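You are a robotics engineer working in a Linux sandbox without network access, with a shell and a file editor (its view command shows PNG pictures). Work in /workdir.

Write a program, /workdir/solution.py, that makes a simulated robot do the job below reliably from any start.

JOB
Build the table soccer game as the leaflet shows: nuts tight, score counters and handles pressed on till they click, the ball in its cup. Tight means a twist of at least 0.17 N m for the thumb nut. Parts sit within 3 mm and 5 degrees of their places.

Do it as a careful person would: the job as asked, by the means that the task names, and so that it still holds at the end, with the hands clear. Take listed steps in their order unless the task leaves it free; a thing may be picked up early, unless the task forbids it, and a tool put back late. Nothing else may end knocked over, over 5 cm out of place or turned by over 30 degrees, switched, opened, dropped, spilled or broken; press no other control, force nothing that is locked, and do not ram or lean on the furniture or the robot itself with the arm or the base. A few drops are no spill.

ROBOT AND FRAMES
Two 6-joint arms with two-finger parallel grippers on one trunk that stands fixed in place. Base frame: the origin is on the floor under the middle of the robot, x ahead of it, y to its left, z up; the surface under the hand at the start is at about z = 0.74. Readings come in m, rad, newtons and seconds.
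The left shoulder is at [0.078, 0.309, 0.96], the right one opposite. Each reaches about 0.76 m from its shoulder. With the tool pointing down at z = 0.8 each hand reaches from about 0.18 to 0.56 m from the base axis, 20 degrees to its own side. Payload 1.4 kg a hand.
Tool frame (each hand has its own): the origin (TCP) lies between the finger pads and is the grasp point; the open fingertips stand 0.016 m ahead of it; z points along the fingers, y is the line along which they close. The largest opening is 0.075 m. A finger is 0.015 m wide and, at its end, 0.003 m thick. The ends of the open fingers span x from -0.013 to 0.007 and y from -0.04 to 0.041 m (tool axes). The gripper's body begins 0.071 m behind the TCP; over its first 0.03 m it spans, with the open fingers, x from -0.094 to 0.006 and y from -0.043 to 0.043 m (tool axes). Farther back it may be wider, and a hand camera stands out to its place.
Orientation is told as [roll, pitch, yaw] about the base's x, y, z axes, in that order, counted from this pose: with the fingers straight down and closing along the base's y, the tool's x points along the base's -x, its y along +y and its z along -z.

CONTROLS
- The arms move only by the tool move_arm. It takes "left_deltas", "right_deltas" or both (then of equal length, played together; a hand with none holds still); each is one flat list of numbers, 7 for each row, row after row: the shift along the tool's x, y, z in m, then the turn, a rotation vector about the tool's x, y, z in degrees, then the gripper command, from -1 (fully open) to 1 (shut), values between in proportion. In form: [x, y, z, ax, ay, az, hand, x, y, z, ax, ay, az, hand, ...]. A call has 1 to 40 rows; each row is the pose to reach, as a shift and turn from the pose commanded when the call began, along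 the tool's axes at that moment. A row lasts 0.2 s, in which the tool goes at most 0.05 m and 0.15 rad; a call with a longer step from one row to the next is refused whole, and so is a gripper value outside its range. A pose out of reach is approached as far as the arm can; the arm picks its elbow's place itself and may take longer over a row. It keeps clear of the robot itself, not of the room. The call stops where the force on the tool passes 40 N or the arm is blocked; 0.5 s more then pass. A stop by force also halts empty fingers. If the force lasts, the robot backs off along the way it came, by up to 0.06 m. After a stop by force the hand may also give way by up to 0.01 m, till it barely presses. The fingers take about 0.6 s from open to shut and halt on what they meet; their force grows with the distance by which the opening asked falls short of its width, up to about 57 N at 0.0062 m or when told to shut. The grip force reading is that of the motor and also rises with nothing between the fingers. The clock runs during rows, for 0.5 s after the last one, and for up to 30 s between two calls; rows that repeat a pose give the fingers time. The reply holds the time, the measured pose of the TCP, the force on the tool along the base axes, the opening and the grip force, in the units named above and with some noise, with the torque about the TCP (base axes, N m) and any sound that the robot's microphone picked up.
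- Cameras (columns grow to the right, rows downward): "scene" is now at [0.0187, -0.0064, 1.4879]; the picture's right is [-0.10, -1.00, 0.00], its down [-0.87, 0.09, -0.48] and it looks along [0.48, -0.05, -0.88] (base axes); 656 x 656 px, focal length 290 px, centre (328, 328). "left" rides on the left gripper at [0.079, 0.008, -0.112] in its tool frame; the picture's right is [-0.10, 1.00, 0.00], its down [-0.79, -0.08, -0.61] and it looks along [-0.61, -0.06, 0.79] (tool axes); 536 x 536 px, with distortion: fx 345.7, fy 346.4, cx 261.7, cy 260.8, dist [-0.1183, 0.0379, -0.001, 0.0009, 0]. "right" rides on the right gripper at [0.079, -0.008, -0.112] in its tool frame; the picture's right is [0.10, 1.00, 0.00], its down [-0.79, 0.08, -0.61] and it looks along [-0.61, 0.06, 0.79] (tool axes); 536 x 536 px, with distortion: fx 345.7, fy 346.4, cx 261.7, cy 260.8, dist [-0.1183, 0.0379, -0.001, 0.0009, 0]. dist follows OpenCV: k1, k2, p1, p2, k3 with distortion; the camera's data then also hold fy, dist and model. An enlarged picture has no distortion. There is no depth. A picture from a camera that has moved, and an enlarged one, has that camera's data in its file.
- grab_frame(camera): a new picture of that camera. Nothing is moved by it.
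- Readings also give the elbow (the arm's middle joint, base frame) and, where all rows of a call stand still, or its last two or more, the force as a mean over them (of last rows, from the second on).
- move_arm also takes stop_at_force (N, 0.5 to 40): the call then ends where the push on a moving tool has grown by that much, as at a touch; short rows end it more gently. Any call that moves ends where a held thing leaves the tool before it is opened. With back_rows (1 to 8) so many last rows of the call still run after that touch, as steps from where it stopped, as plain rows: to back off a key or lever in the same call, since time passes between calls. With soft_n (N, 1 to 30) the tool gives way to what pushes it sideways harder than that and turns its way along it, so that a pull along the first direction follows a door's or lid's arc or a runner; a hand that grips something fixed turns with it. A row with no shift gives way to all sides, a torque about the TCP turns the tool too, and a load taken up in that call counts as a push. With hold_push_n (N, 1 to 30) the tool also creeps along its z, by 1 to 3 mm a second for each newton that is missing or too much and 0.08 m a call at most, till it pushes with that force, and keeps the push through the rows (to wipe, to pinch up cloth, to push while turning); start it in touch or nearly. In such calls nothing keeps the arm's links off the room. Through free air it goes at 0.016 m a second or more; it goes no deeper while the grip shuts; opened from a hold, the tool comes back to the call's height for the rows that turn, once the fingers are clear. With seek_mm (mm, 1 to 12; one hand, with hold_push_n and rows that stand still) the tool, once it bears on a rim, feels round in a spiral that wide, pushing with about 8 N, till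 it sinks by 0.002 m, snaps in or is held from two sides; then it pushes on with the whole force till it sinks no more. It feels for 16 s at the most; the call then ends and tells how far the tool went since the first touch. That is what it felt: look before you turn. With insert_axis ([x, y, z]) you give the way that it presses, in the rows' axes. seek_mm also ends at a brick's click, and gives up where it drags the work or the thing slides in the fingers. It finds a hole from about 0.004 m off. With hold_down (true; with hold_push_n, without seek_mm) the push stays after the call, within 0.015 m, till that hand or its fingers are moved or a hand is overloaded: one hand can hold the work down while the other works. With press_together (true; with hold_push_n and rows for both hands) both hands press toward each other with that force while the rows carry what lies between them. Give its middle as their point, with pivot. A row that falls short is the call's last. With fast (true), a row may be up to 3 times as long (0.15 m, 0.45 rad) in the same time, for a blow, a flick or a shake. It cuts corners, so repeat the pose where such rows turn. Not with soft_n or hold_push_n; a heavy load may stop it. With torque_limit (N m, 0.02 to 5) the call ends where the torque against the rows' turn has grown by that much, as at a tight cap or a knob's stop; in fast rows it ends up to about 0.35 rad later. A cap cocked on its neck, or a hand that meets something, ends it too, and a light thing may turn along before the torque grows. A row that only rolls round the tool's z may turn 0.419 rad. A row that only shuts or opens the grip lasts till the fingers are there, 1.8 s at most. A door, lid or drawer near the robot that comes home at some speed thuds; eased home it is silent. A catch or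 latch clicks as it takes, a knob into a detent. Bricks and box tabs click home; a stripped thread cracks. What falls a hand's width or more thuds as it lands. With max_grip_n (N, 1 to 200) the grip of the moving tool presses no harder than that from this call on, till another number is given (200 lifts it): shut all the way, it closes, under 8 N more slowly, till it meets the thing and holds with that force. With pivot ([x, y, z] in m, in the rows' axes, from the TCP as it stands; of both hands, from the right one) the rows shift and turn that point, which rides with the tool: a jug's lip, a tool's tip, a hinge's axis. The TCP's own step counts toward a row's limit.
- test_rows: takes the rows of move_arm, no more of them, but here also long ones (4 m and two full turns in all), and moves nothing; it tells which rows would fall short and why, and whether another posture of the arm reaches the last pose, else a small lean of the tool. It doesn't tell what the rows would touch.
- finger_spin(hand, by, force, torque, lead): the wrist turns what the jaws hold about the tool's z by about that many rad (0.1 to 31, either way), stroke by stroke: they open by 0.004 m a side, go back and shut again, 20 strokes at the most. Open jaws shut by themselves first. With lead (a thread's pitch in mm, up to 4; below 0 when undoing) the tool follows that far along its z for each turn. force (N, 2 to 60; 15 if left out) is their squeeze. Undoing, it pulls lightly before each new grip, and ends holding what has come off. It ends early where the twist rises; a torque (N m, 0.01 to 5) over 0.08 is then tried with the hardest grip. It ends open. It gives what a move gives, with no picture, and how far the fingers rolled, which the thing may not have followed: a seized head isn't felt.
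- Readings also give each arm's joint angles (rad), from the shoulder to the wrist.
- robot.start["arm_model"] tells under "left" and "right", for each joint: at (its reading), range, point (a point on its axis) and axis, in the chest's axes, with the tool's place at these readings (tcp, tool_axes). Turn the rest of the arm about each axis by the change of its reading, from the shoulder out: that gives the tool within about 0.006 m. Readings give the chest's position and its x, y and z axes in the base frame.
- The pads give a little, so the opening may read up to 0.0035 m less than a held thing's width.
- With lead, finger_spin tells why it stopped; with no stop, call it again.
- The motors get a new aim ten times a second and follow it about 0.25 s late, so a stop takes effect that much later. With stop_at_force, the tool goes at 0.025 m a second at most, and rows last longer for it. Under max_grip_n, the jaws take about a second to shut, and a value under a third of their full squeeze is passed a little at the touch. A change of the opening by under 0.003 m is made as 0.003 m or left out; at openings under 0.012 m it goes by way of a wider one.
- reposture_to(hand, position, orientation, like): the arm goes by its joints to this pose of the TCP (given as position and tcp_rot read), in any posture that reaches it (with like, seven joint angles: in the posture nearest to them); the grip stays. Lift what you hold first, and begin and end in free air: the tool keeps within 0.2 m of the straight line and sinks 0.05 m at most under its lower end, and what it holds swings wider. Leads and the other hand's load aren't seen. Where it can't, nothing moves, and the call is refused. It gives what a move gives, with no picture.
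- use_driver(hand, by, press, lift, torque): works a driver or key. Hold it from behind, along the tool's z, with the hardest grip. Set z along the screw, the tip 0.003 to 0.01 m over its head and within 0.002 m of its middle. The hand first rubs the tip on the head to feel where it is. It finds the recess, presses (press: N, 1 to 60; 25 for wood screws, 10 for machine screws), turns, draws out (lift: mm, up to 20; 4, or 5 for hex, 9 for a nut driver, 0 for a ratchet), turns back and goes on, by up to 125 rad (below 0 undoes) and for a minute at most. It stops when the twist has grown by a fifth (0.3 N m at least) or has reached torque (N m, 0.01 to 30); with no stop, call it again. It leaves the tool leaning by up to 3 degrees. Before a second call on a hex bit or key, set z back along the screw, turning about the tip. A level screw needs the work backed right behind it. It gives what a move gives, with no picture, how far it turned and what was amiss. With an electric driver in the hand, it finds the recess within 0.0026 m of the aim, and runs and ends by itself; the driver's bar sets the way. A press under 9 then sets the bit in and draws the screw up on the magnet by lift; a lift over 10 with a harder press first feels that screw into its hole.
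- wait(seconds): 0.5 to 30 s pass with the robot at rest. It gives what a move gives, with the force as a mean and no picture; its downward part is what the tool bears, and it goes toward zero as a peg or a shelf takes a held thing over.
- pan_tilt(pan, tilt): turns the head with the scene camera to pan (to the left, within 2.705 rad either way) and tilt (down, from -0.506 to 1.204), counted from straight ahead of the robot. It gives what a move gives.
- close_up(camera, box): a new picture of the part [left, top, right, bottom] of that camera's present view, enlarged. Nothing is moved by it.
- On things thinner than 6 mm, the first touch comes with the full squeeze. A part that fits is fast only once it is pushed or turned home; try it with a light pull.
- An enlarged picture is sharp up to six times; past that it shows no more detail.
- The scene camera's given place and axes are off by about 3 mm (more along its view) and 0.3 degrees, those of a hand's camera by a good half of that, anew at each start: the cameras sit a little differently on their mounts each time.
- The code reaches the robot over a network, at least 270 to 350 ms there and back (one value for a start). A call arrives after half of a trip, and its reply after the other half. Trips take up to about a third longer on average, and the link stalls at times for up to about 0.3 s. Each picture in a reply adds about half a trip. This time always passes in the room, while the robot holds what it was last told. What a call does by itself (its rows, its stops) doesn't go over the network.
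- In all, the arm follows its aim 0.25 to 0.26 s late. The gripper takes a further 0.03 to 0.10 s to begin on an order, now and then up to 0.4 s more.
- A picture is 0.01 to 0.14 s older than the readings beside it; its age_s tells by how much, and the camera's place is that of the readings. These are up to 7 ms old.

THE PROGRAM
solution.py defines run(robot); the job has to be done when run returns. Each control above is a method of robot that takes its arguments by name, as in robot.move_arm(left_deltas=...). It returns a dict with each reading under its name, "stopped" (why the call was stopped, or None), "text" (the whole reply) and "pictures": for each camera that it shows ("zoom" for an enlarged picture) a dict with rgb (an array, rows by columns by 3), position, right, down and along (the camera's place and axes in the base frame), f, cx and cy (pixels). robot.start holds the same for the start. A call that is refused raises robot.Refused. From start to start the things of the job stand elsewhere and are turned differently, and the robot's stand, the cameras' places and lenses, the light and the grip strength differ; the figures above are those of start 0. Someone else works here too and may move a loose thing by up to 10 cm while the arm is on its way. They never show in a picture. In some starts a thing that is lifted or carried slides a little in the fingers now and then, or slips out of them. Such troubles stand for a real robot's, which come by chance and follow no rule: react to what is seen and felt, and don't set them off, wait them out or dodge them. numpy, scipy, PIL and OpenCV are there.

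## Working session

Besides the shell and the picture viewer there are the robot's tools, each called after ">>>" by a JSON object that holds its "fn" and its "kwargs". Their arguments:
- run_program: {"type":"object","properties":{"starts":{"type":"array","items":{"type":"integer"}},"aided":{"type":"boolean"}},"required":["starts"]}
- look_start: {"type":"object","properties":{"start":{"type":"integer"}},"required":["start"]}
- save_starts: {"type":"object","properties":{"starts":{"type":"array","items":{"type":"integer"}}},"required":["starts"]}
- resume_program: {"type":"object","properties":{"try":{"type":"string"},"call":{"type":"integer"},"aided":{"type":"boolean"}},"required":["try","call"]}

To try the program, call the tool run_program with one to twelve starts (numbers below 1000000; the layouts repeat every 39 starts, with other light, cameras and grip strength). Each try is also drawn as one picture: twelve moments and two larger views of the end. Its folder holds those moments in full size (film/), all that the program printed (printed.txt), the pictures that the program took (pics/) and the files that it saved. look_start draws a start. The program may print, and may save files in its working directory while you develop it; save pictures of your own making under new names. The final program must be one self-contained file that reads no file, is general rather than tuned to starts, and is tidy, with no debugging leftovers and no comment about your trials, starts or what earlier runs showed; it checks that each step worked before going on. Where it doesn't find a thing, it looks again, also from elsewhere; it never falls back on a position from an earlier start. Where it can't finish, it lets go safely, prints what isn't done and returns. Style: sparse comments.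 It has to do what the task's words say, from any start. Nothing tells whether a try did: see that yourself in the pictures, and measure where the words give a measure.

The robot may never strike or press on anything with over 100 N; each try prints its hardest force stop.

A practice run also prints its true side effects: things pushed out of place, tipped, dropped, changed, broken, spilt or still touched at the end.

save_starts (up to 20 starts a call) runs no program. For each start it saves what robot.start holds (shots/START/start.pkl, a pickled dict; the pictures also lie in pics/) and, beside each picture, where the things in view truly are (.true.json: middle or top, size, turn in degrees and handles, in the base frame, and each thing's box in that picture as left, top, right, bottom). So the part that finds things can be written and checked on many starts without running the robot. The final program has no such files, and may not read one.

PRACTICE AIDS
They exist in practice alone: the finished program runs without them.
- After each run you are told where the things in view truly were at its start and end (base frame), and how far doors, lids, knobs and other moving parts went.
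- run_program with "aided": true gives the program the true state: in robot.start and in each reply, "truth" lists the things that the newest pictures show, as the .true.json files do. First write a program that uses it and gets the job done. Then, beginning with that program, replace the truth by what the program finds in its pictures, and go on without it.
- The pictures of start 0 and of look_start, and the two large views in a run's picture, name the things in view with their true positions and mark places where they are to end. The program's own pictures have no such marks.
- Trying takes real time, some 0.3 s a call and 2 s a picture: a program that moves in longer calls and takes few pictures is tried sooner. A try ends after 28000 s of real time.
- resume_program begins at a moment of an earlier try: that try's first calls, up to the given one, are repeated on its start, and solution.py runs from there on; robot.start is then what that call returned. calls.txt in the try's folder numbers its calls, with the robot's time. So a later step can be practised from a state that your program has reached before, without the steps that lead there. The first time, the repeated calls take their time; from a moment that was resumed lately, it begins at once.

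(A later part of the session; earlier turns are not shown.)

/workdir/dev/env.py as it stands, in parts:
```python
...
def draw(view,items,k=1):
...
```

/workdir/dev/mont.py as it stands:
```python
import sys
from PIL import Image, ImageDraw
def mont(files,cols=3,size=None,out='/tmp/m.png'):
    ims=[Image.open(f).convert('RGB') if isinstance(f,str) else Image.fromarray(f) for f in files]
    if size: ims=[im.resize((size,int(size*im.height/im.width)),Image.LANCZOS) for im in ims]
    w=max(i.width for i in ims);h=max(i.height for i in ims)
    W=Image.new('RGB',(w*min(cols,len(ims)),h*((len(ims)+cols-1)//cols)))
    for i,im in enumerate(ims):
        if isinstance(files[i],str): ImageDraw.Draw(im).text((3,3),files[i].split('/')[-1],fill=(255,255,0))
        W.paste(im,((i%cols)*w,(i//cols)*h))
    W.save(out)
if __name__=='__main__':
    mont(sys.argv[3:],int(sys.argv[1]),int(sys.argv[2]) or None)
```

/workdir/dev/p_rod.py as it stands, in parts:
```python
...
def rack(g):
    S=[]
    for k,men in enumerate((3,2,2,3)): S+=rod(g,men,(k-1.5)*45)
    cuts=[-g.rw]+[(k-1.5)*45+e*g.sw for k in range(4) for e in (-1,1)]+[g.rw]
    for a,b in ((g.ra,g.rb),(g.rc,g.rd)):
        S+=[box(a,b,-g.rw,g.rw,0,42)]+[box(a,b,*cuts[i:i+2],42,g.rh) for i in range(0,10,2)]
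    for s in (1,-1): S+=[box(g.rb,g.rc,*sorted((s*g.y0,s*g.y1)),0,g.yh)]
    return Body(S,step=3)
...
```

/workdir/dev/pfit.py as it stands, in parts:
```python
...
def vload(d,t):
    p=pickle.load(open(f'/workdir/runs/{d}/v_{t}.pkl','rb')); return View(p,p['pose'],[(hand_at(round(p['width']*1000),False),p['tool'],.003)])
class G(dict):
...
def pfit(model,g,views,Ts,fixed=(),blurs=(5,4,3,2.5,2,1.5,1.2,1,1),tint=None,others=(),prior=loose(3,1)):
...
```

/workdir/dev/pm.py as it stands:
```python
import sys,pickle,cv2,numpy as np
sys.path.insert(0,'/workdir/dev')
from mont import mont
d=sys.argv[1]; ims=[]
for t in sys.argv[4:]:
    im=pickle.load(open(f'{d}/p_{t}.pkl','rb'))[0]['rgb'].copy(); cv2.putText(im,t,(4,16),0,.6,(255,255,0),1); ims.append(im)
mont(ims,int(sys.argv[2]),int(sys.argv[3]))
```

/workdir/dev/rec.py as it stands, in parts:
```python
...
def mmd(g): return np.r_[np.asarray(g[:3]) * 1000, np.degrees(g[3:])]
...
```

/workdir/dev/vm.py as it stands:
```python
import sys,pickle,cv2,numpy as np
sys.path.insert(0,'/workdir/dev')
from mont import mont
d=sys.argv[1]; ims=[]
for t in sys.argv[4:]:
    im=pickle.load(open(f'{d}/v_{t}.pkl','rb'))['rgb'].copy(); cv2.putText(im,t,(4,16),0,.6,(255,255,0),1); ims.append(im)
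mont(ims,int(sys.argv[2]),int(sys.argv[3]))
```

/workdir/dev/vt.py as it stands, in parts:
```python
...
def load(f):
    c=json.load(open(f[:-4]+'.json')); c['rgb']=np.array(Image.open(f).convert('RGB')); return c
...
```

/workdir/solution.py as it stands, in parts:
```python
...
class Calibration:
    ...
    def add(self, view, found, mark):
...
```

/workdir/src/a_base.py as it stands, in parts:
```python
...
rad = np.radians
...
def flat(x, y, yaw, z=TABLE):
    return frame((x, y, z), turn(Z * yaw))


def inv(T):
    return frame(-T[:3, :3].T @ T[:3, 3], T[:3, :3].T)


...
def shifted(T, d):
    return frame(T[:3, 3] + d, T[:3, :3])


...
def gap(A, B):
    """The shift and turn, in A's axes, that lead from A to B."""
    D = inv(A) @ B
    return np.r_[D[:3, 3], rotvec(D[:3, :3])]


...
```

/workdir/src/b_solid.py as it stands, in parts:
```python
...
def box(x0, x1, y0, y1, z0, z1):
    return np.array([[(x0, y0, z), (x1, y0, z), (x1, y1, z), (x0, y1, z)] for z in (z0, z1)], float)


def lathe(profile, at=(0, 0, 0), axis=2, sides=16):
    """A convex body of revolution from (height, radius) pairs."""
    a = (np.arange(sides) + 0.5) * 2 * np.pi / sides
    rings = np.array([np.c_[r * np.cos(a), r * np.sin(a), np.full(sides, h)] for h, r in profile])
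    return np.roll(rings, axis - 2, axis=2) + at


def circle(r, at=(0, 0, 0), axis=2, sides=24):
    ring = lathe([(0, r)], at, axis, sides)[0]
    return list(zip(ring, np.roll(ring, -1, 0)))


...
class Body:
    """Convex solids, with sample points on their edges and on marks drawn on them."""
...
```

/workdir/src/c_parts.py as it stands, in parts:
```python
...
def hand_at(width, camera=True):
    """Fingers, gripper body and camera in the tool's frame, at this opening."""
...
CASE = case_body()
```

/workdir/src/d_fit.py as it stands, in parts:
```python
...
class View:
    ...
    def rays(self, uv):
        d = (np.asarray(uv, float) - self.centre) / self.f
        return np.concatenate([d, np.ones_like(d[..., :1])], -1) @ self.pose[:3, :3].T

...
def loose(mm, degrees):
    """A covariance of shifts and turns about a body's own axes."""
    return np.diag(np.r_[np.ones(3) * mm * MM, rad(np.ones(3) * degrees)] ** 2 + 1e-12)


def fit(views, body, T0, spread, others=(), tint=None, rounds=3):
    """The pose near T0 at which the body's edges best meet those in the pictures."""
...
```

View /tmp/m.png

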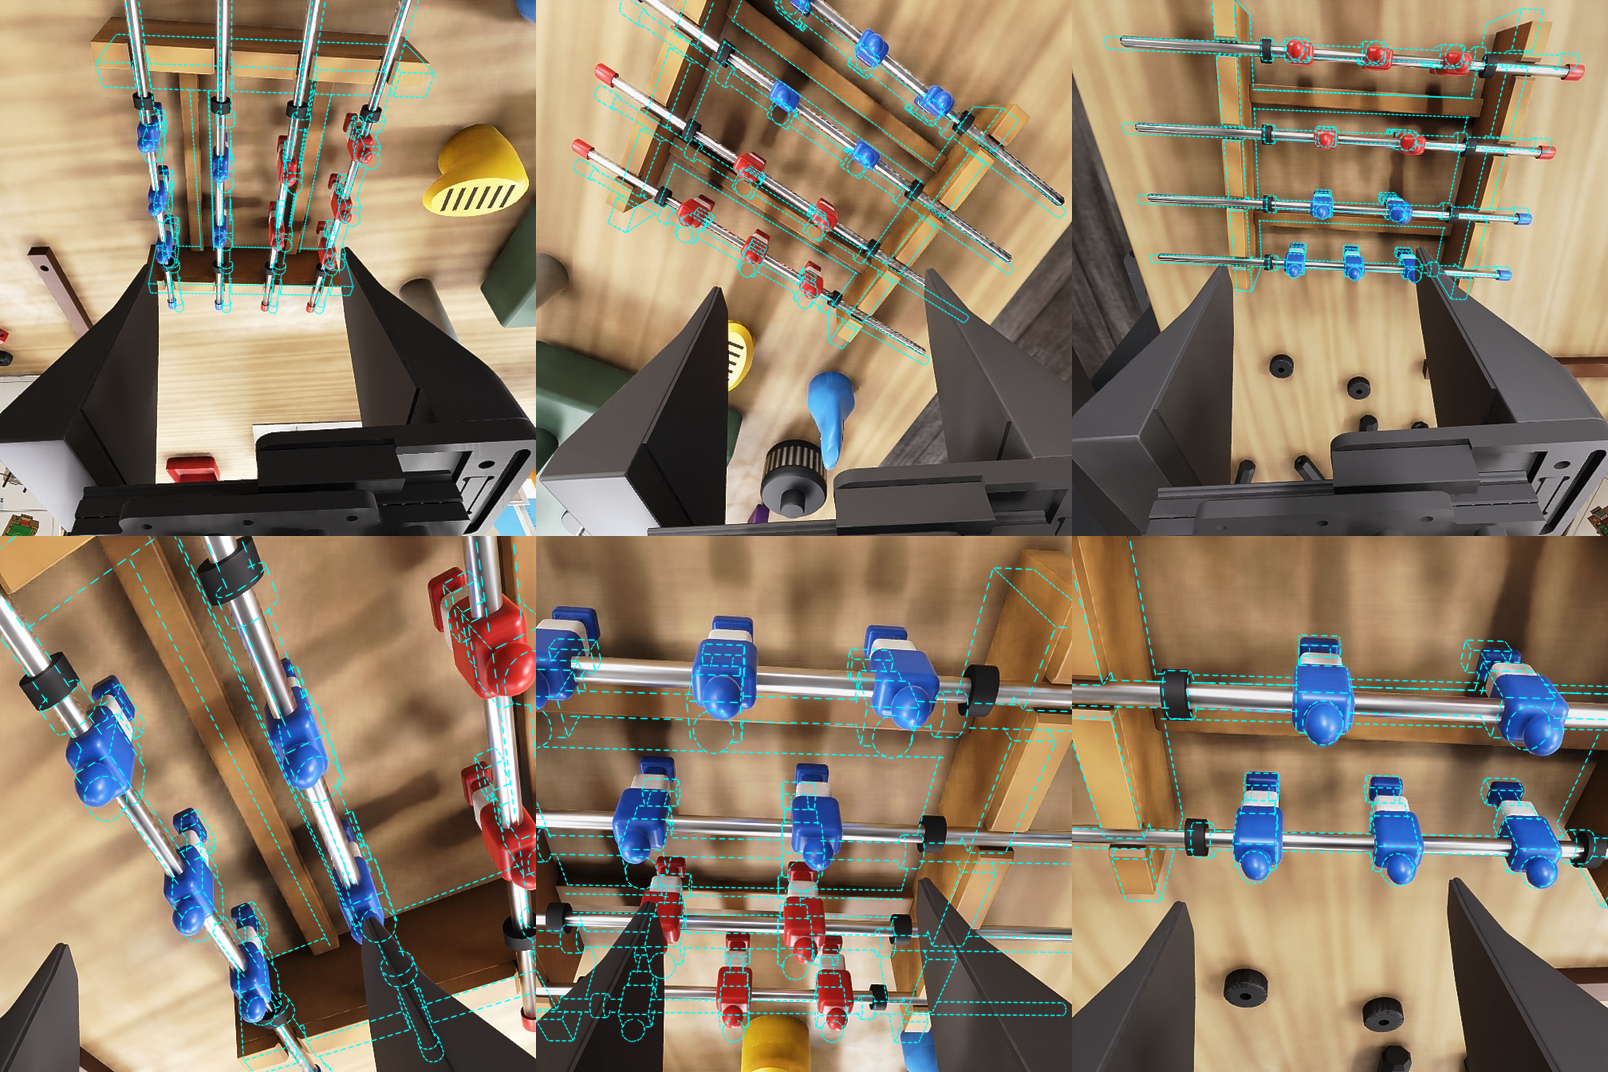

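```bash
cd /workdir/dev && cat > t.py <<'E'
from p_rod import *
B=rack(G(g)); Ts=[]
for v in V:
    r=fit([v],B,T,loose(5,2),rounds=4); Ts.append(r.pose); print(round(r.score,2),mmd(gap(T,r.pose)))
g,Ts=pfit(rack,g,V,Ts,blurs=(6,5,4,3,2.5,2,1.5,1.2,1,1),prior=loose(6,2))
B=rack(G(g))
mont([draw(v,[(B,T)]) for v,T in list(zip(V,Ts))[0:6:2]+list(zip(V,Ts))[6::2]],3,536)
pickle.dump((dict(g),Ts),open('/tmp/rack.pkl','wb'))
E
time python3 t.py
```

```text
0.59 [ 5.66  5.13 -5.1   0.82 -0.18 -1.51]
0.48 [ 6.96  3.49 -6.44 -0.85 -0.97 -1.19]
0.49 [ 6.1   7.03 -6.78  0.21 -1.05 -0.65]
0.54 [ 5.16 -1.12  1.23 -1.15  0.81 -0.61]
0.53 [-2.15 -2.02  7.45 -3.09  1.74 -0.54]
0.52 [ 8.32 -3.41 -4.74 -6.64 -1.05 -1.18]
0.4 [-3.22  1.32 -2.32 -1.85  1.04 -0.9 ]
0.41 [-1.76  1.71 -5.37 -0.44  0.47 -1.43]
0.42 [ 3.67 11.41 -0.99  2.89 -1.43 -0.6 ]
0.35 [ 0.47 -4.03  1.95 -0.92  0.49 -0.08]
0.38 [-0.19 -4.65  4.88 -4.3   0.38  0.28]
[0.58 0.61 0.51 0.61 0.52 0.48 0.38 0.53 0.61 0.56 0.58]
{'c0': -118.13, 'c1': -113.07, 'cr': 3.62, 'end': 155.2, 'b0': 62.38, 'b1': 68.42, 'br': 5.98, 'm3': 45.5, 'm2': 27.73, 'tx': 7.35, 'ty': 4.65, 't0': -11.57, 't1': 7.12, 'hz': 12.66, 'hr': 4.98, 'sx': 5.61, 'sy': 3.78, 's0': -22.11, 'lx': 5.29, 'ly': 2.29, 'f1': -30.18, 'f0': -35.08, 'fx': 5.65, 'fy': 3.31, 'rw': 89.69, 'sw': 1.58, 'ra': -82.81, 'rb': -82.75, 'rc': 82.25, 'rd': 94.14, 'rh': 48.67, 'y0': 35.25, 'y1': 46.91, 'yh': -2.06}
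[-4.07  0.21  1.87  0.01  0.11 -0.08]
[-4.65  1.99  2.89  0.37  0.54 -0.09]
[-6.34  4.07  5.41  4.18  1.24 -0.41]
[-4.43  3.32 -4.27  0.8  -0.97 -0.33]
[ 0.86  1.23 -7.73 -0.86 -2.62 -0.77]
[-4.29  0.87  3.93  2.11  0.07  0.22]
[ 1.15  1.04 -1.29  1.17 -1.61 -0.45]
[ 4.13  1.01  1.59  0.03 -0.95  0.56]
[-2.02 -4.98 -1.58 -3.04  0.84 -0.39]
[-2.33  5.78 -4.9   0.5  -0.8  -1.  ]
[-2.95  6.96 -6.63  3.66 -0.78 -1.65]
real	2m26.783s
user	3m32.253s
sys	0m26.662s
```

View /tmp/m.png

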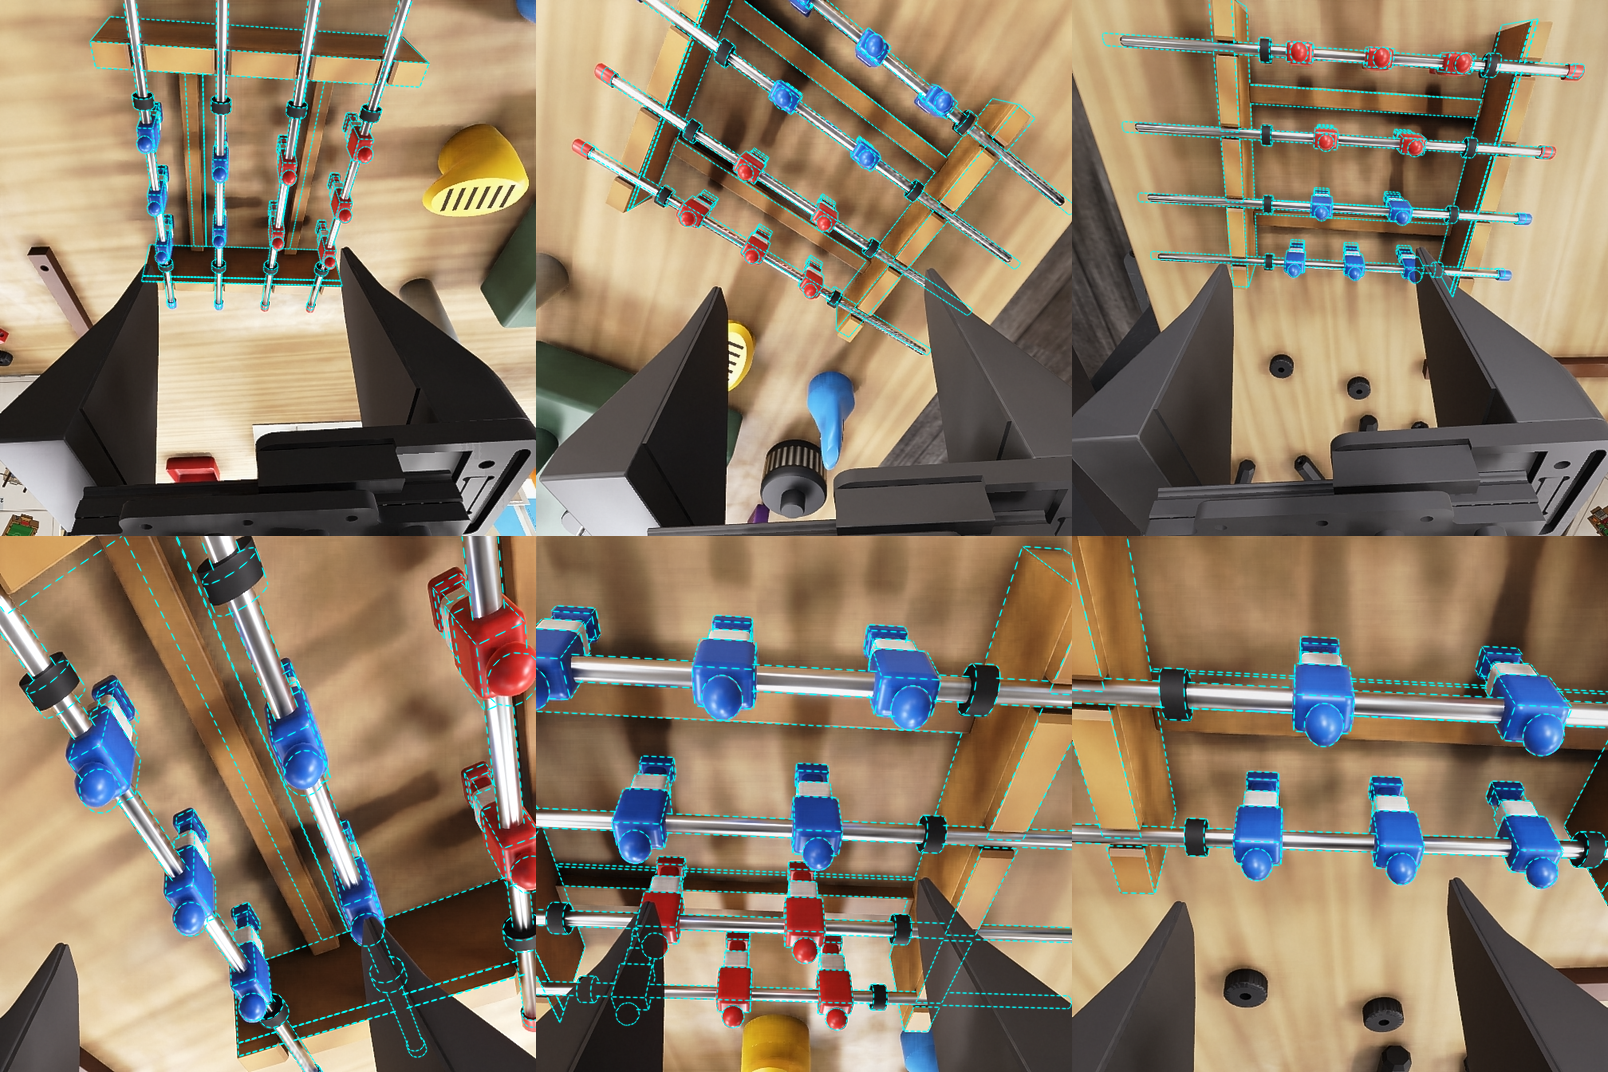

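```bash
cd /workdir/dev && cat > t.py <<'E'
from p_rod import *
g,Ts=pickle.load(open('/tmp/rack.pkl','rb'))
g.update(ra=-95,rb=-83,rc=83,rd=95,sw=4,yh=6,end=150,c0=-122,c1=-113,br=5.5,cr=4,rh=49,y0=32,y1=44)
B=rack(G(g)); T2=[]
for v,T0 in zip(V,Ts):
    r=fit([v],B,T0,loose(2,1),rounds=3); T2.append(r.pose); print(round(r.score,2),mmd(gap(T,r.pose)))
g,Ts=pfit(rack,g,V,T2,blurs=(3,2.5,2,1.5,1.2,1),prior=loose(6,2))
B=rack(G(g))
mont([draw(v,[(B,T)]) for v,T in list(zip(V,Ts))[1:6:2]+list(zip(V,Ts))[7:10]],3,536)
pickle.dump((dict(g),Ts),open('/tmp/rack2.pkl','wb'))
for t in Ts: print(mmd(gap(T,t)))
E
time OMP_NUM_THREADS=1 python3 t.py
```

```text
0.75 [ 0.57  4.35 -4.52 -0.17 -0.08 -1.27]
0.75 [ 2.07  5.45 -4.19 -0.45 -0.63 -1.2 ]
0.69 [-0.02  7.4  -3.58 -0.43 -0.3  -1.01]
0.72 [ 0.07  2.65 -3.91 -0.25 -0.26 -1.  ]
0.7 [-1.81  1.95 -3.14 -0.4  -0.66 -1.22]
0.72 [ 3.13  1.56 -2.88  0.01 -0.62 -0.9 ]
0.59 [-0.78  2.44 -3.66 -0.47 -0.03 -1.31]
0.63 [ 2.68  2.58 -3.95 -0.37 -0.37 -0.95]
0.66 [ 1.53  6.35 -3.08 -0.23 -0.48 -1.04]
0.64 [-2.08  2.47 -3.89 -0.05 -0.27 -1.01]
0.69 [-3.41  2.15 -2.91 -0.54 -0.32 -1.29]
[0.66 0.63 0.61 0.61 0.65 0.65 0.58 0.55 0.58 0.59 0.6 ]
{'c0': -122.14, 'c1': -113.32, 'cr': 4.1, 'end': 149.33, 'b0': 62.98, 'b1': 69.07, 'br': 6.03, 'm3': 46.0, 'm2': 28.02, 'tx': 7.33, 'ty': 4.78, 't0': -11.66, 't1': 6.88, 'hz': 12.94, 'hr': 5.01, 'sx': 5.57, 'sy': 4.1, 's0': -22.19, 'lx': 5.28, 'ly': 1.76, 'f1': -30.68, 'f0': -35.3, 'fx': 5.69, 'fy': 3.68, 'rw': 89.94, 'sw': 2.97, 'ra': -95.08, 'rb': -83.33, 'rc': 83.04, 'rd': 94.94, 'rh': 48.6, 'y0': 31.36, 'y1': 39.56, 'yh': 6.94}
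[ 0.24 -0.09  0.31 -0.12 -0.23 -0.01]
[-0.22 -0.63 -0.39 -0.22  0.02  0.05]
[ 0.15 -0.31 -0.07 -0.2  -0.24  0.11]
[-0.02  0.34 -0.05  0.11 -0.12 -0.08]
[ 0.09  0.36  0.09  0.37 -0.2  -0.06]
[ 0.09  0.12  0.06  0.2  -0.19 -0.05]
[-0.23  0.35 -0.25  0.46 -0.13 -0.01]
[-0.39 -0.46 -0.2  -0.23 -0.09  0.07]
[-0.02 -0.85 -0.7  -0.39 -0.06  0.  ]
[-0.22  0.86 -0.88  0.33 -0.09 -0.11]
[-0.14  0.96 -1.21  0.63 -0.13 -0.07]
[ 0.81  4.25 -4.21 -0.29 -0.3  -1.28]
[ 1.84  4.82 -4.58 -0.67 -0.61 -1.15]
[ 0.12  7.09 -3.64 -0.63 -0.54 -0.9 ]
[ 0.05  2.98 -3.97 -0.15 -0.39 -1.08]
[-1.71  2.31 -3.05 -0.03 -0.86 -1.28]
[ 3.21  1.67 -2.82  0.2  -0.82 -0.95]
[-1.    2.79 -3.91 -0.01 -0.17 -1.32]
[ 2.29  2.13 -4.15 -0.6  -0.46 -0.87]
[ 1.5   5.5  -3.78 -0.61 -0.54 -1.03]
[-2.28  3.34 -4.77  0.28 -0.36 -1.12]
[-3.53  3.1  -4.13  0.09 -0.46 -1.36]
real	1m37.515s
user	1m20.253s
sys	0m17.311s
```

```bash
cd /workdir && python3 dev/vm.py runs/012_start5 4 400 nut0 nut1 nut2 ball0 handle0 handle1 handle2 handle3 rail0 rail1 stud1 stud2
```

```text
(no output)
```

View /tmp/m.png

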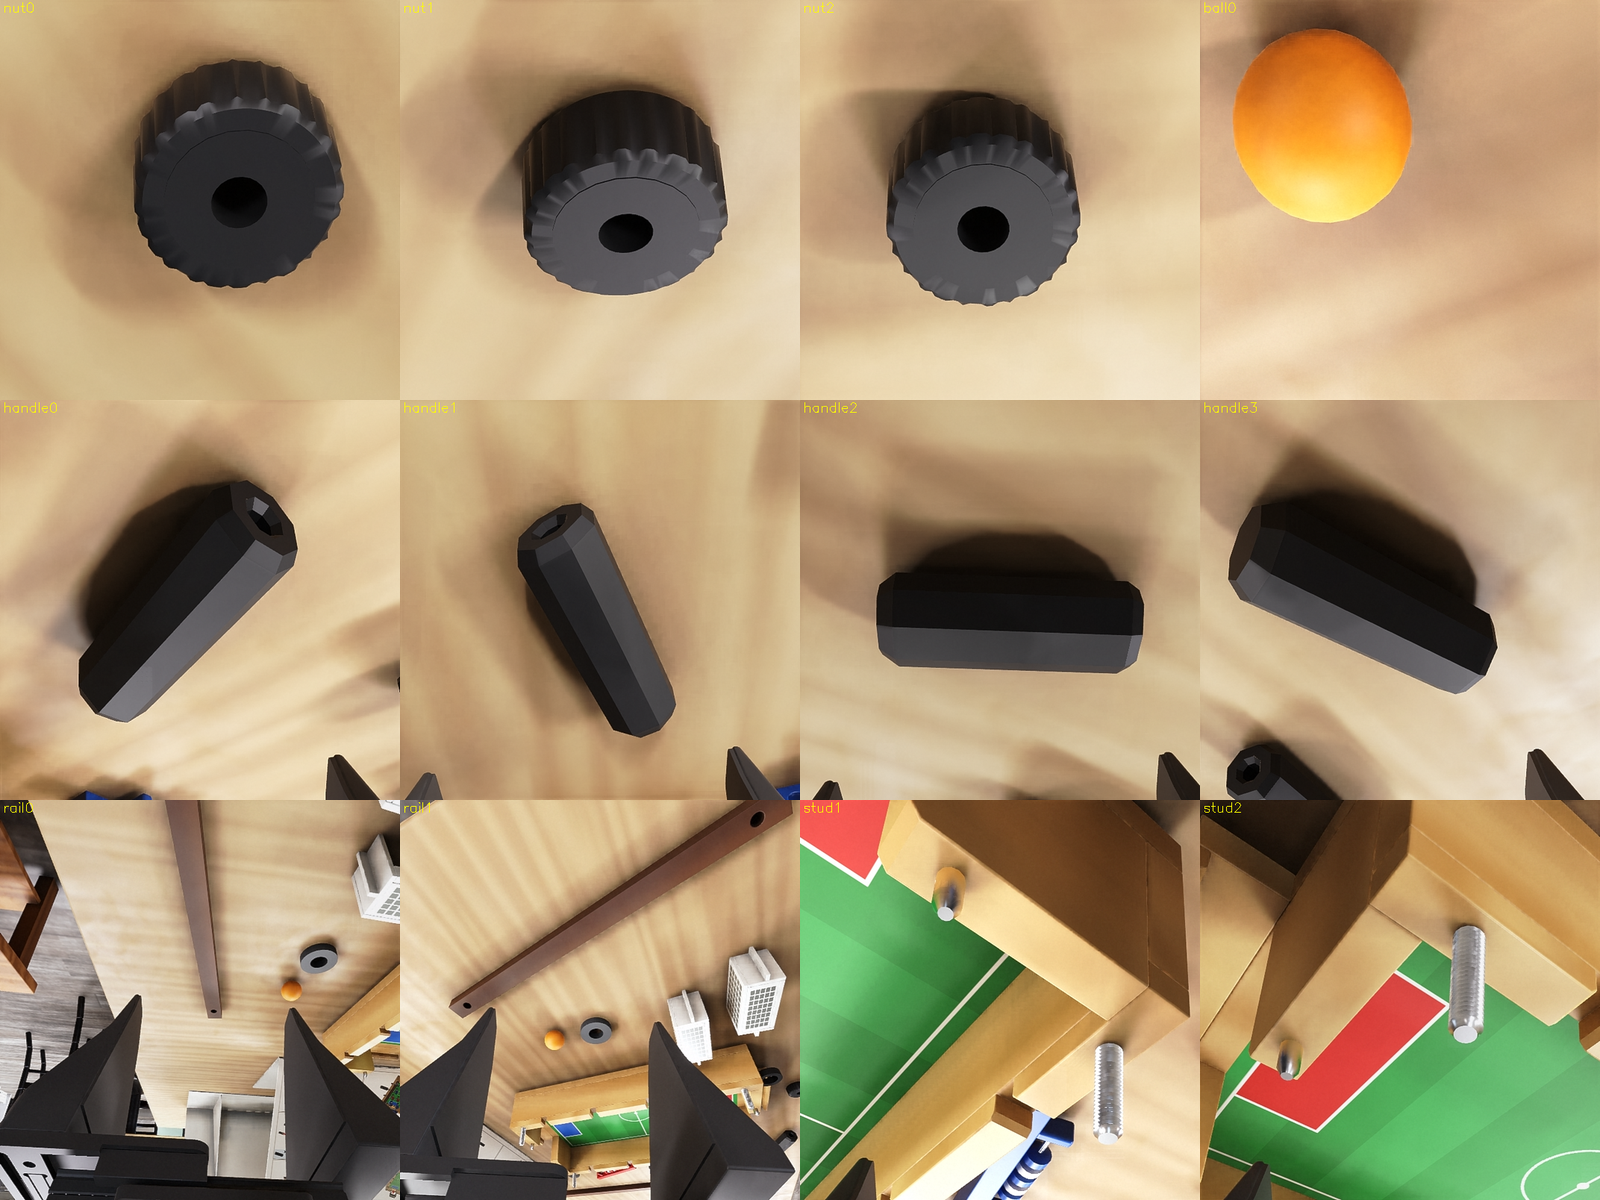

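```bash
cd /workdir/dev && cat > p_small.py <<'E'
from pfit import *
def nut(g): return Body([lathe([(0,g.r),(g.c,g.r),(12,g.rt)],sides=24)],circle(g.hole,(0,0,12.05)),step=2)
def handle(g): return Body([lathe([(-31,g.r0),(-g.c0,g.r),(g.c1,g.r),(31,g.r1)],(0,0,10),axis=0,sides=8)],circle(g.hole,(31.05,0,10),axis=0,sides=8),step=2)
def rail(g): return Body([box(-150,150,-g.w,g.w,0,12)],circle(g.hole,(g.x,0,12.05))+circle(g.hole,(-g.x,0,12.05)),step=3)
ims=[]
for name,model,g,T0s,n,sp in (('nut',nut,dict(r=12,c=10,rt=10,hole=3.3),[flat(.329,.24,0)],3,loose([5,5,3],[1,1,0.01])),
    ('handle',handle,dict(r0=8.5,c0=28,r=10.8,c1=28,r1=8.5,hole=4.5),[flat(.347,.062,rad(a)) for a in (23,113,203,293)],4,loose([5,5,3],[1,1,3])),
    ('rail',rail,dict(w=9,hole=3.6,x=131.6),[flat(.42,-.43,rad(10))],3,loose([5,5,3],[1,1,2]))):
    V=[vload('012_start5',f'{name}{i}') for i in range(n)]; B=model(G(g)); Ts=[]
    for v in V:
        r=max((fit([v],B,shifted(T,np.array([dx,dy,0])),sp,rounds=4) for T in T0s for dx in (-.005,.005) for dy in (-.005,.005)),key=lambda r:r.score); Ts.append(r.pose); print(round(r.score,2),mmd(gap(T0s[0],r.pose)))
    g,Ts=pfit(model,g,V,Ts,blurs=(3,2.5,2,1.5,1.2,1))
    ims+=[draw(v,[(model(g),T)]) for v,T in zip(V,Ts)]
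V=[vload('012_start5',f'stud{i}') for i in range(2)]
for v in V:
    r=fit([v],CASE,flat(.462,-.145,rad(-3.38)),loose(3,1),rounds=4); ims.append(draw(v,[(CASE,r.pose)]))
mont(ims,4,400)
E
time OMP_NUM_THREADS=1 python3 p_small.py; cp /tmp/m.png /tmp/m2.png; cd ..; python3 dev/pm.py runs/005_start0 3 500 counter0 counter1 counter2 counter3 counter4
```

```text
0.45 [ 5.77 -1.97 -0.14 -0.53 -0.53  0.  ]
0.5 [ 3.91 -1.42 -4.32  0.36 -2.67 -0.  ]
0.66 [-3.02 -1.59  1.87  0.22 -1.29 -0.  ]
[0.55 0.57 0.65]
{'r': 12.62, 'c': 10.5, 'rt': 11.36, 'hole': 3.4}
[-1.79 -3.29 -6.75 -1.46  2.84  1.33]
[ 1.24 -2.9  -2.81 -1.21  0.97 -0.04]
[ 4.01 -0.15 -7.04 -0.2   0.34  1.56]
0.7 [ -0.29  -0.43  -3.84   0.31   0.63 -91.37]
0.95 [  1.06  -2.7   -3.55   0.46   0.01 -91.84]
0.71 [-1.76 -0.31 -3.48  1.04 -1.   89.22]
0.66 [-3.97 -2.01 -3.19  0.64 -0.28 88.24]
[0.59 0.79 0.6  0.58]
{'r0': 8.55, 'c0': 27.73, 'r': 10.84, 'c1': 27.6, 'r1': 8.65, 'hole': 4.5}
[-0.13 -0.17  0.14 -0.25  0.17  0.13]
[ 0.15 -0.05 -0.27  0.07 -0.22  0.04]
[ 0.11 -0.12 -0.27  0.16 -0.67  0.42]
[ 0.12 -0.09 -0.21  0.46  0.03 -0.06]
0.99 [-3.88 -5.33 -4.49  0.44 -0.06 -0.5 ]
0.98 [-1.92 -3.26 -6.61  0.25 -0.33 -0.27]
1.0 [-4.24 -4.54 -6.25  0.13  0.26 -0.37]
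[0.81 0.8  0.81]
{'w': 8.92, 'hole': 3.73, 'x': 132.05}
[ 0.03 -0.01  0.27 -0.39  0.17 -0.05]
[ 0.55 -0.11  0.23  0.13  0.4   0.16]
[ 0.36 -0.07 -0.42 -0.09  0.2  -0.04]
real	0m5.469s
user	0m5.270s
sys	0m0.120s
```

View /tmp/m2.png

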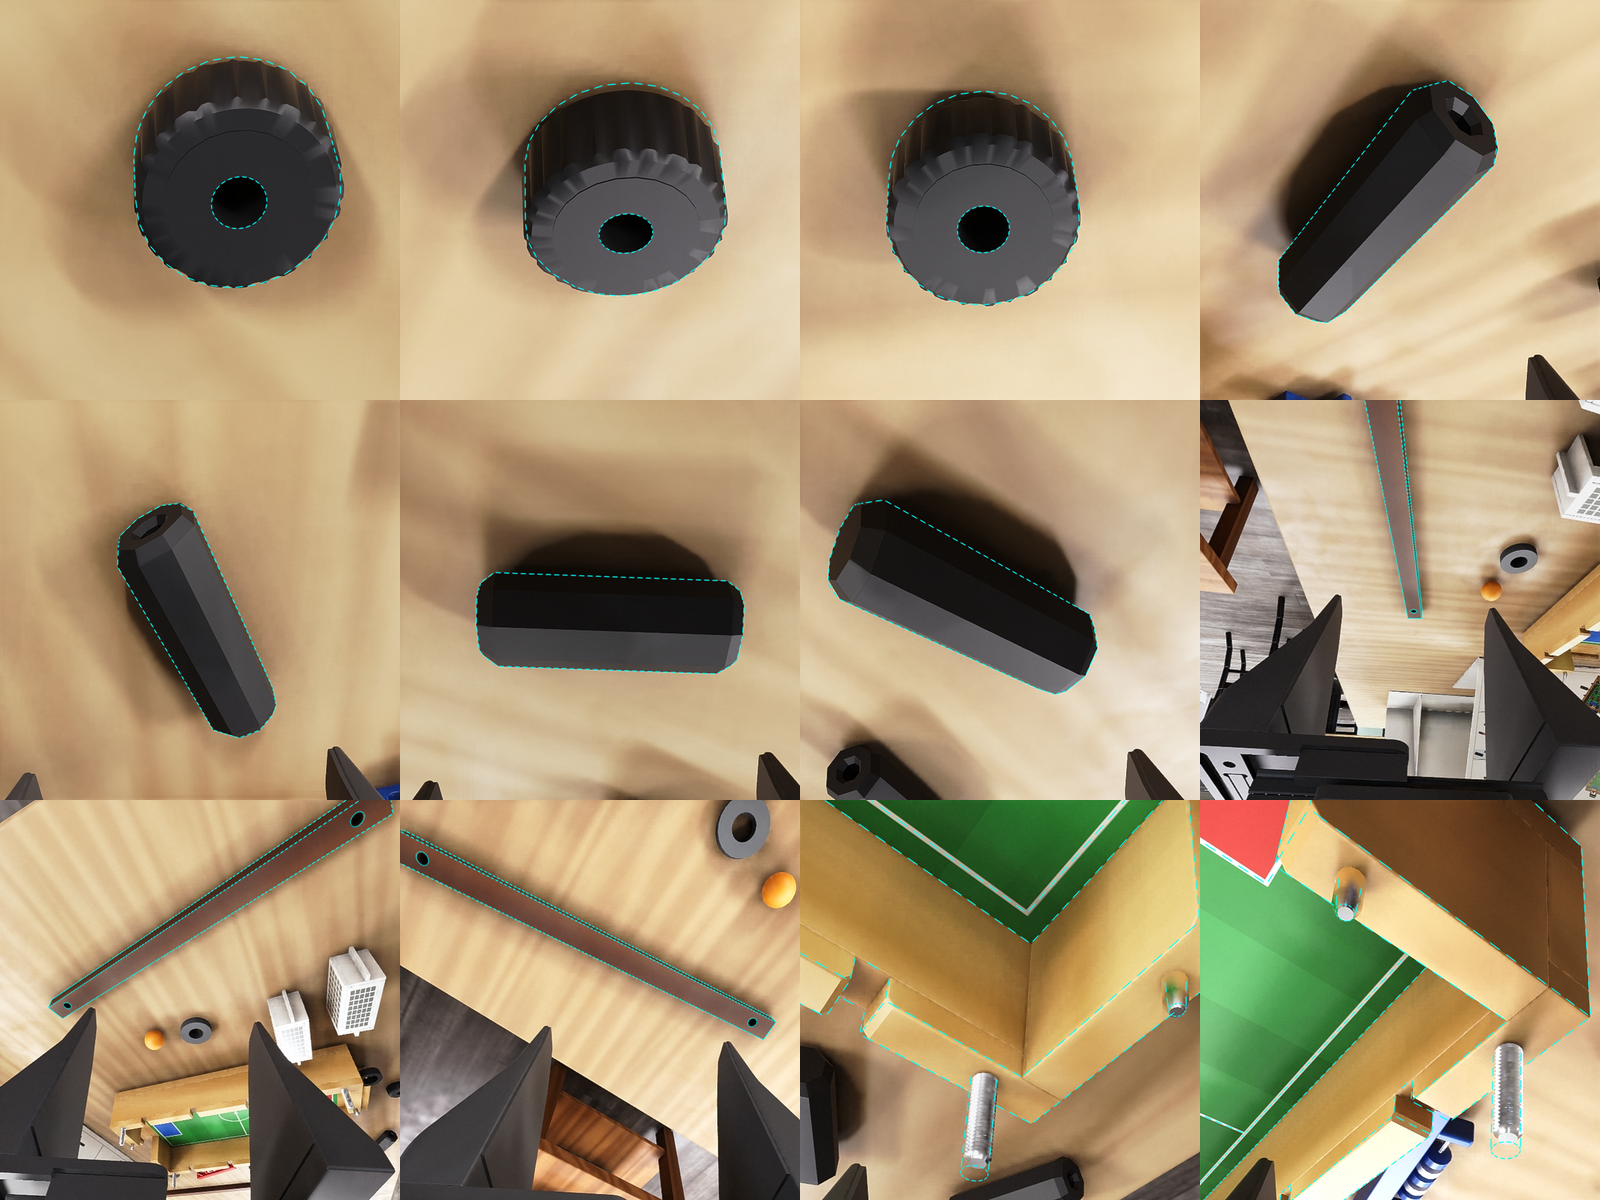

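View /tmp/m.png

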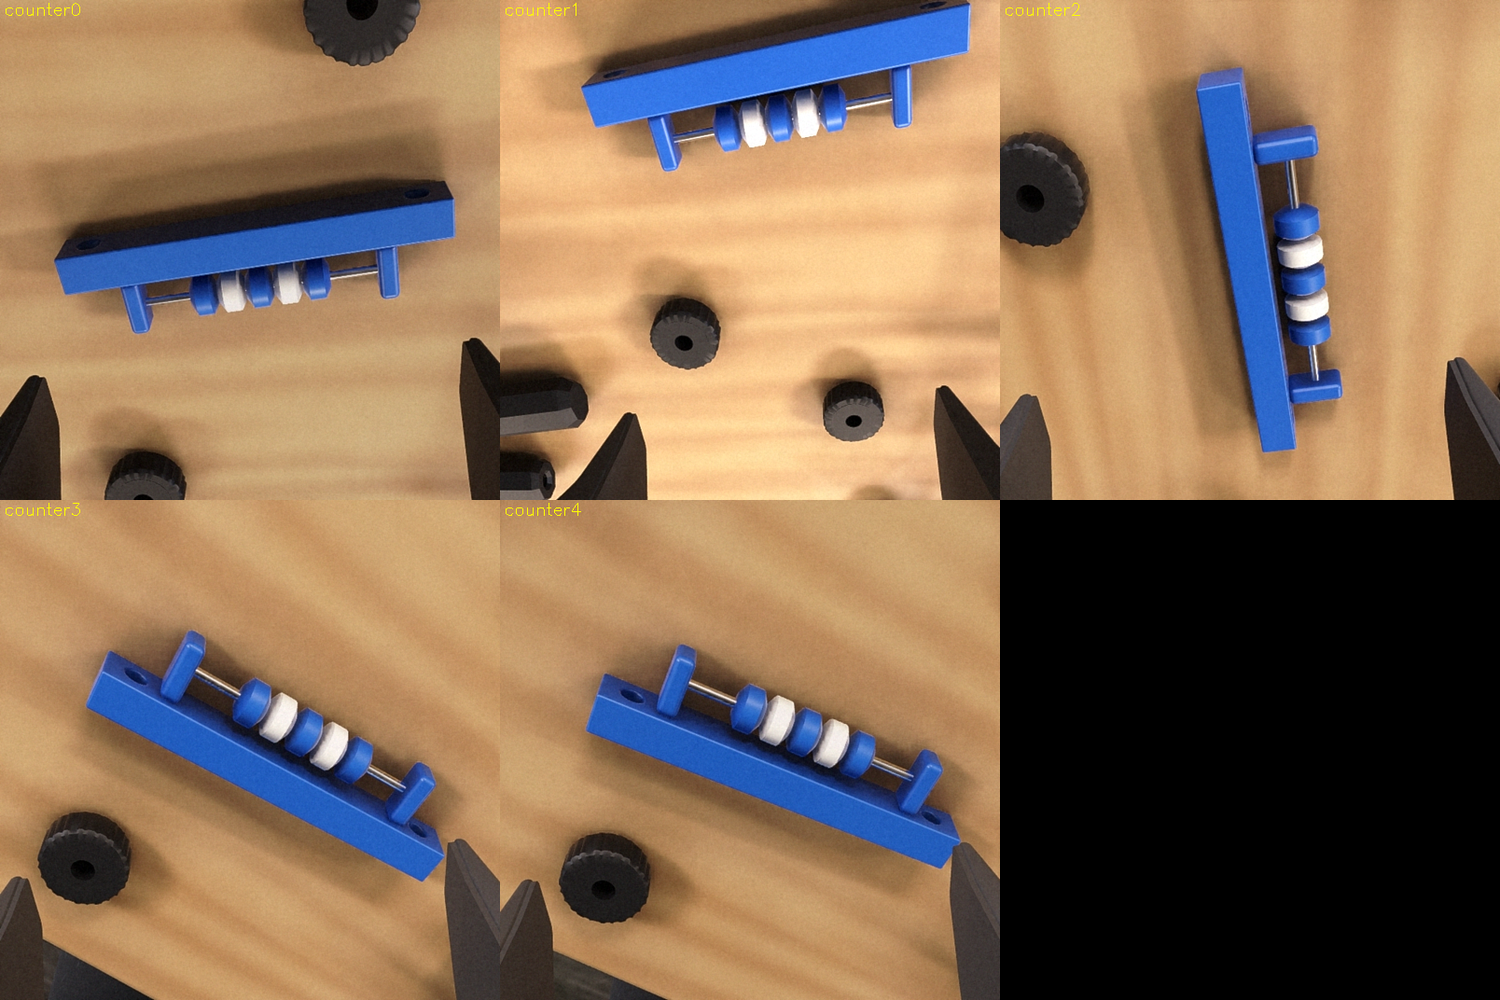

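```bash
cd /workdir && python3 - <<'E'
import glob,json
seen={}
for f in sorted(glob.glob('shots/*/pics/*.true.json')):
    for t in json.load(open(f))['things']:
        k=(t['name'],tuple(t['size']),t['tilt'],tuple(t['foot_top_z']))
        seen.setdefault(k,set()).add(f.split('/')[1])
for k,v in sorted(seen.items()): print(k,len(v))
import pickle
p=pickle.load(open('runs/005_start0/p_counter0.pkl','rb')); print(type(p),[type(x) for x in p], p[0].keys())
E
grep -h -o '"name": "blue score counter"[^}]*' shots/0/pics/*.true.json | head -2; python3 dev/vm.py runs/009_start5 3 536 hand00 hand01 hand10; ls runs/009_start5 | head -50; cat runs/009_start5/solution.py | tail -40
```

```text
('blue attack rod', (0.054, 0.011, 0.272), 90, (0.749, 0.803)) 27
('blue defense rod', (0.054, 0.011, 0.272), 90, (0.749, 0.803)) 27
('goal', (0.072, 0.03, 0.04), 0, (0.74, 0.78)) 27
('red attack rod', (0.054, 0.011, 0.272), 90, (0.749, 0.803)) 27
('red defense rod', (0.054, 0.011, 0.272), 90, (0.749, 0.803)) 27
('rod handle', (0.02, 0.02, 0.062), 90, (0.74, 0.76)) 27
('side rail', (0.018, 0.3, 0.012), 0, (0.74, 0.752)) 27
('small ball', (0.022, 0.022, 0.022), 0, (0.74, 0.762)) 24
('soccer game case', (0.19, 0.351, 0.082), 0, (0.74, 0.821)) 27
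('thumb nut', (0.025, 0.024, 0.012), 0, (0.74, 0.752)) 27
<class 'tuple'> [<class 'dict'>, <class 'dict'>, <class 'dict'>] dict_keys(['position', 'right', 'down', 'along', 'f', 'cx', 'cy', 'age_s', 'rgb'])
calls.txt
film
film.png
h_hand00.pkl
h_hand01.pkl
h_hand10.pkl
pics
printed.txt
solution.py
v_hand00.pkl
v_hand01.pkl
v_hand10.pkl
    return L, R, cal, mark
def tool(p, yaw, tilt=0, roll=0): return frame(p, turn(Z * rad(yaw)) @ turn(-Y * rad(tilt)) @ turn(X * rad(roll)) @ DOWN)
def keep(view, tag):
    pickle.dump(dict(rgb=view.rgb, f=view.f, cx=view.centre[0] + .5, cy=view.centre[1] + .5, pose=view.pose, tool=view.arm.pose, width=view.arm.width), open(f'v_{tag}.pkl', 'wb'))
def run(robot):
    robot = Tape(robot)
    L, R, cal, mark = calibrate(robot)
    C = cal.pose(mark); rng = np.random.default_rng(0)
    for k in range(6):
        while True:
            T = tool(put(C, (rng.uniform(-.12, 0), rng.uniform(-.07, .07), 0.115)), rng.uniform(-80, 100), rng.uniform(0, 20))
            if R.slack(T) > 0.15: break
        travel(R, T)
        for j in range(4):
            print('   miss', mmd(gap(T, R.pose)), 'lag', np.degrees(R.aim - R.q), 'dq', np.degrees(R.q - R.reading_for(T)))
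            if j == 1: see_case(cal, R, mark); print('   after look', mmd(gap(T, R.pose)))
            if j < 3:
                T = shifted(T, -Z * (0.005, 0.003, 0.0)[j]); R.glide(T, 0.1)
    print(np.degrees(R.friction))
    travel(R, PARK['right'])
    # the left hand seen by the right camera
    for i, (yaw, roll, w) in enumerate(((0, 0, .075), (-90, 0, .075), (-90, 0, 0), (-45, 0, 0))):
        T = tool((0.36, 0.06, 0.93), yaw); travel(L, T); L.grip(w)
        for j, (d, s, ys) in enumerate(((0.26, 72, (90,)), (0.27, 80, (60,)))):
            V = R.viewpoints(T[:3, 3] + Z * 0.05, d, (s,), ys)
            if V:
                travel(R, V[0]); v = R.look(put(L.pose, L.hand.corners) * [1, 1, 0] + Z * np.minimum(put(L.pose, L.hand.corners)[:, 2:], 1.06)); keep(v, f'hand{i}{j}')
                pickle.dump((L.pose, L.width), open(f'h_hand{i}{j}.pkl', 'wb'))
    travel(R, PARK['right']); travel(L, PARK['left'])
    # drag
    C = cal.pose(mark); s = np.sign(C[0, 0])
    T = C @ tool((-0.144 * s, 0.064, 0.046), 90)
    if R.slack(T) < 0.05: T = T @ frame(R=turn(Z * np.pi))
    R.opening = 0.03; travel(R, shifted(T, Z * 0.04)); R.glide(T, 0.4); R.grip(0); print('width', R.width)
    for k in range(1, 7):
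        R.follow(R.line(R.pose, shifted(T, np.array([-0.012, -0.006, 0]) * k), 0.2), free=False)
        print(mmd(gap(T, R.pose)), R.reply['right_contact_force'], np.degrees(R.aim - R.q))
    R.follow([R.q], free=False); R.grip(0.03); R.glide(shifted(R.pose, Z * 0.12)); R.grip(0.075)
    travel(R, tool((0.33, -0.2, 1.0), 0)); f = find_case(R.look()); print(mmd(gap(C, f.pose)))
    travel(R, PARK['right'])
```

View /tmp/m.png

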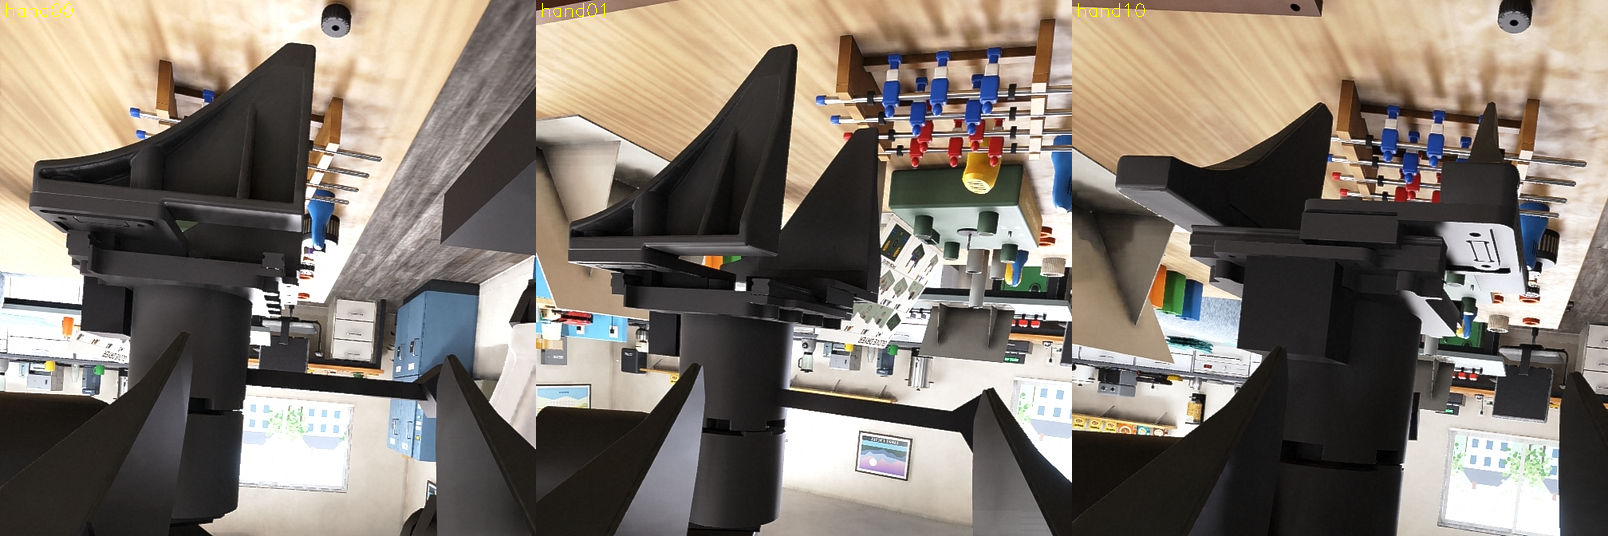

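```bash
cd /workdir/dev && cat > t.py <<'E'
from pfit import *
ims=[]
for t in ('hand00','hand01','hand10'):
    v=vload('009_start5',t); T,w=pickle.load(open(f'/workdir/runs/009_start5/h_{t}.pkl','rb'))
    C=inv(T)@v.pose; print(t,w,C[:3,3]*1000)
    def bp(uv,axis,val):
        d=v.rays(uv)@T[:3,:3]; e=C[:3,3]; return (e+d*((val*1e-3-e[axis])/d[axis]))*1000
    if t=='hand00':
        for uv in [(289,43),(313,45),(311,100),(306,210),(260,66),(230,90),(200,110),(160,132),(120,146),(80,154),(36,160),(30,205)]: print(uv,bp(uv,1,-37.5 if C[1,3]<0 else 37.5))
    if t=='hand01':
        for uv in [(238,45),(261,46),(205,85),(170,125),(130,165),(90,200),(35,225),(243,250),(315,131),(337,128),(343,280)]: print(uv,bp(uv,1,-37.5 if C[1,3]<0 else 37.5), bp(uv,1,37.5 if C[1,3]<0 else -37.5))
    ims.append(draw(v,[(hand_at(75),T)]))
mont(ims,3,536)
E
python3 t.py
```

```text
hand00 0.0751 [   0.39 -247.98 -128.29]
(289, 43) [-11.05 -37.5   15.3 ]
(313, 45) [ -1.14 -37.5   15.66]
(311, 100) [ -0.21 -37.5   -6.67]
(306, 210) [  1.24 -37.5  -51.82]
(260, 66) [-22.18 -37.5    4.67]
(230, 90) [-33.65 -37.5   -6.37]
(200, 110) [-45.19 -37.5  -15.77]
(160, 132) [-60.63 -37.5  -26.36]
(120, 146) [-76.19 -37.5  -33.69]
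(80, 154) [-91.8  -37.5  -38.57]
(36, 160) [-108.89  -37.5   -42.79]
(30, 205) [-110.14  -37.5   -60.95]
hand01 0.0751 [ 131.28 -229.86  -96.23]
(238, 45) [ -9.31 -37.5   18.04] [-64.13  37.5   62.6 ]
(261, 46) [  1.33 -37.5   16.09] [-49.33  37.5   59.89]
(205, 85) [-24.36 -37.5    5.78] [-85.04  37.5   45.56]
(170, 125) [-41.77 -37.5   -7.43] [-109.25   37.5    27.2 ]
(130, 165) [-63.8  -37.5  -21.68] [-139.86   37.5     7.39]
(90, 200) [-88.32 -37.5  -35.3 ] [-173.94   37.5   -11.55]
(35, 225) [-126.73  -37.5   -45.54] [-227.33   37.5   -25.78]
(243, 250) [ -0.92 -37.5  -57.95] [-52.47  37.5  -43.03]
(315, 131) [ 27.49 -37.5  -16.09] [-12.98  37.5   15.16]
(337, 128) [ 36.37 -37.5  -15.89] [-0.63 37.5  15.43]
(343, 280) [ 44.41 -37.5  -68.77] [ 10.54  37.5  -58.06]
hand10 0.0751 [-238.53  -70.79 -120.12]
```

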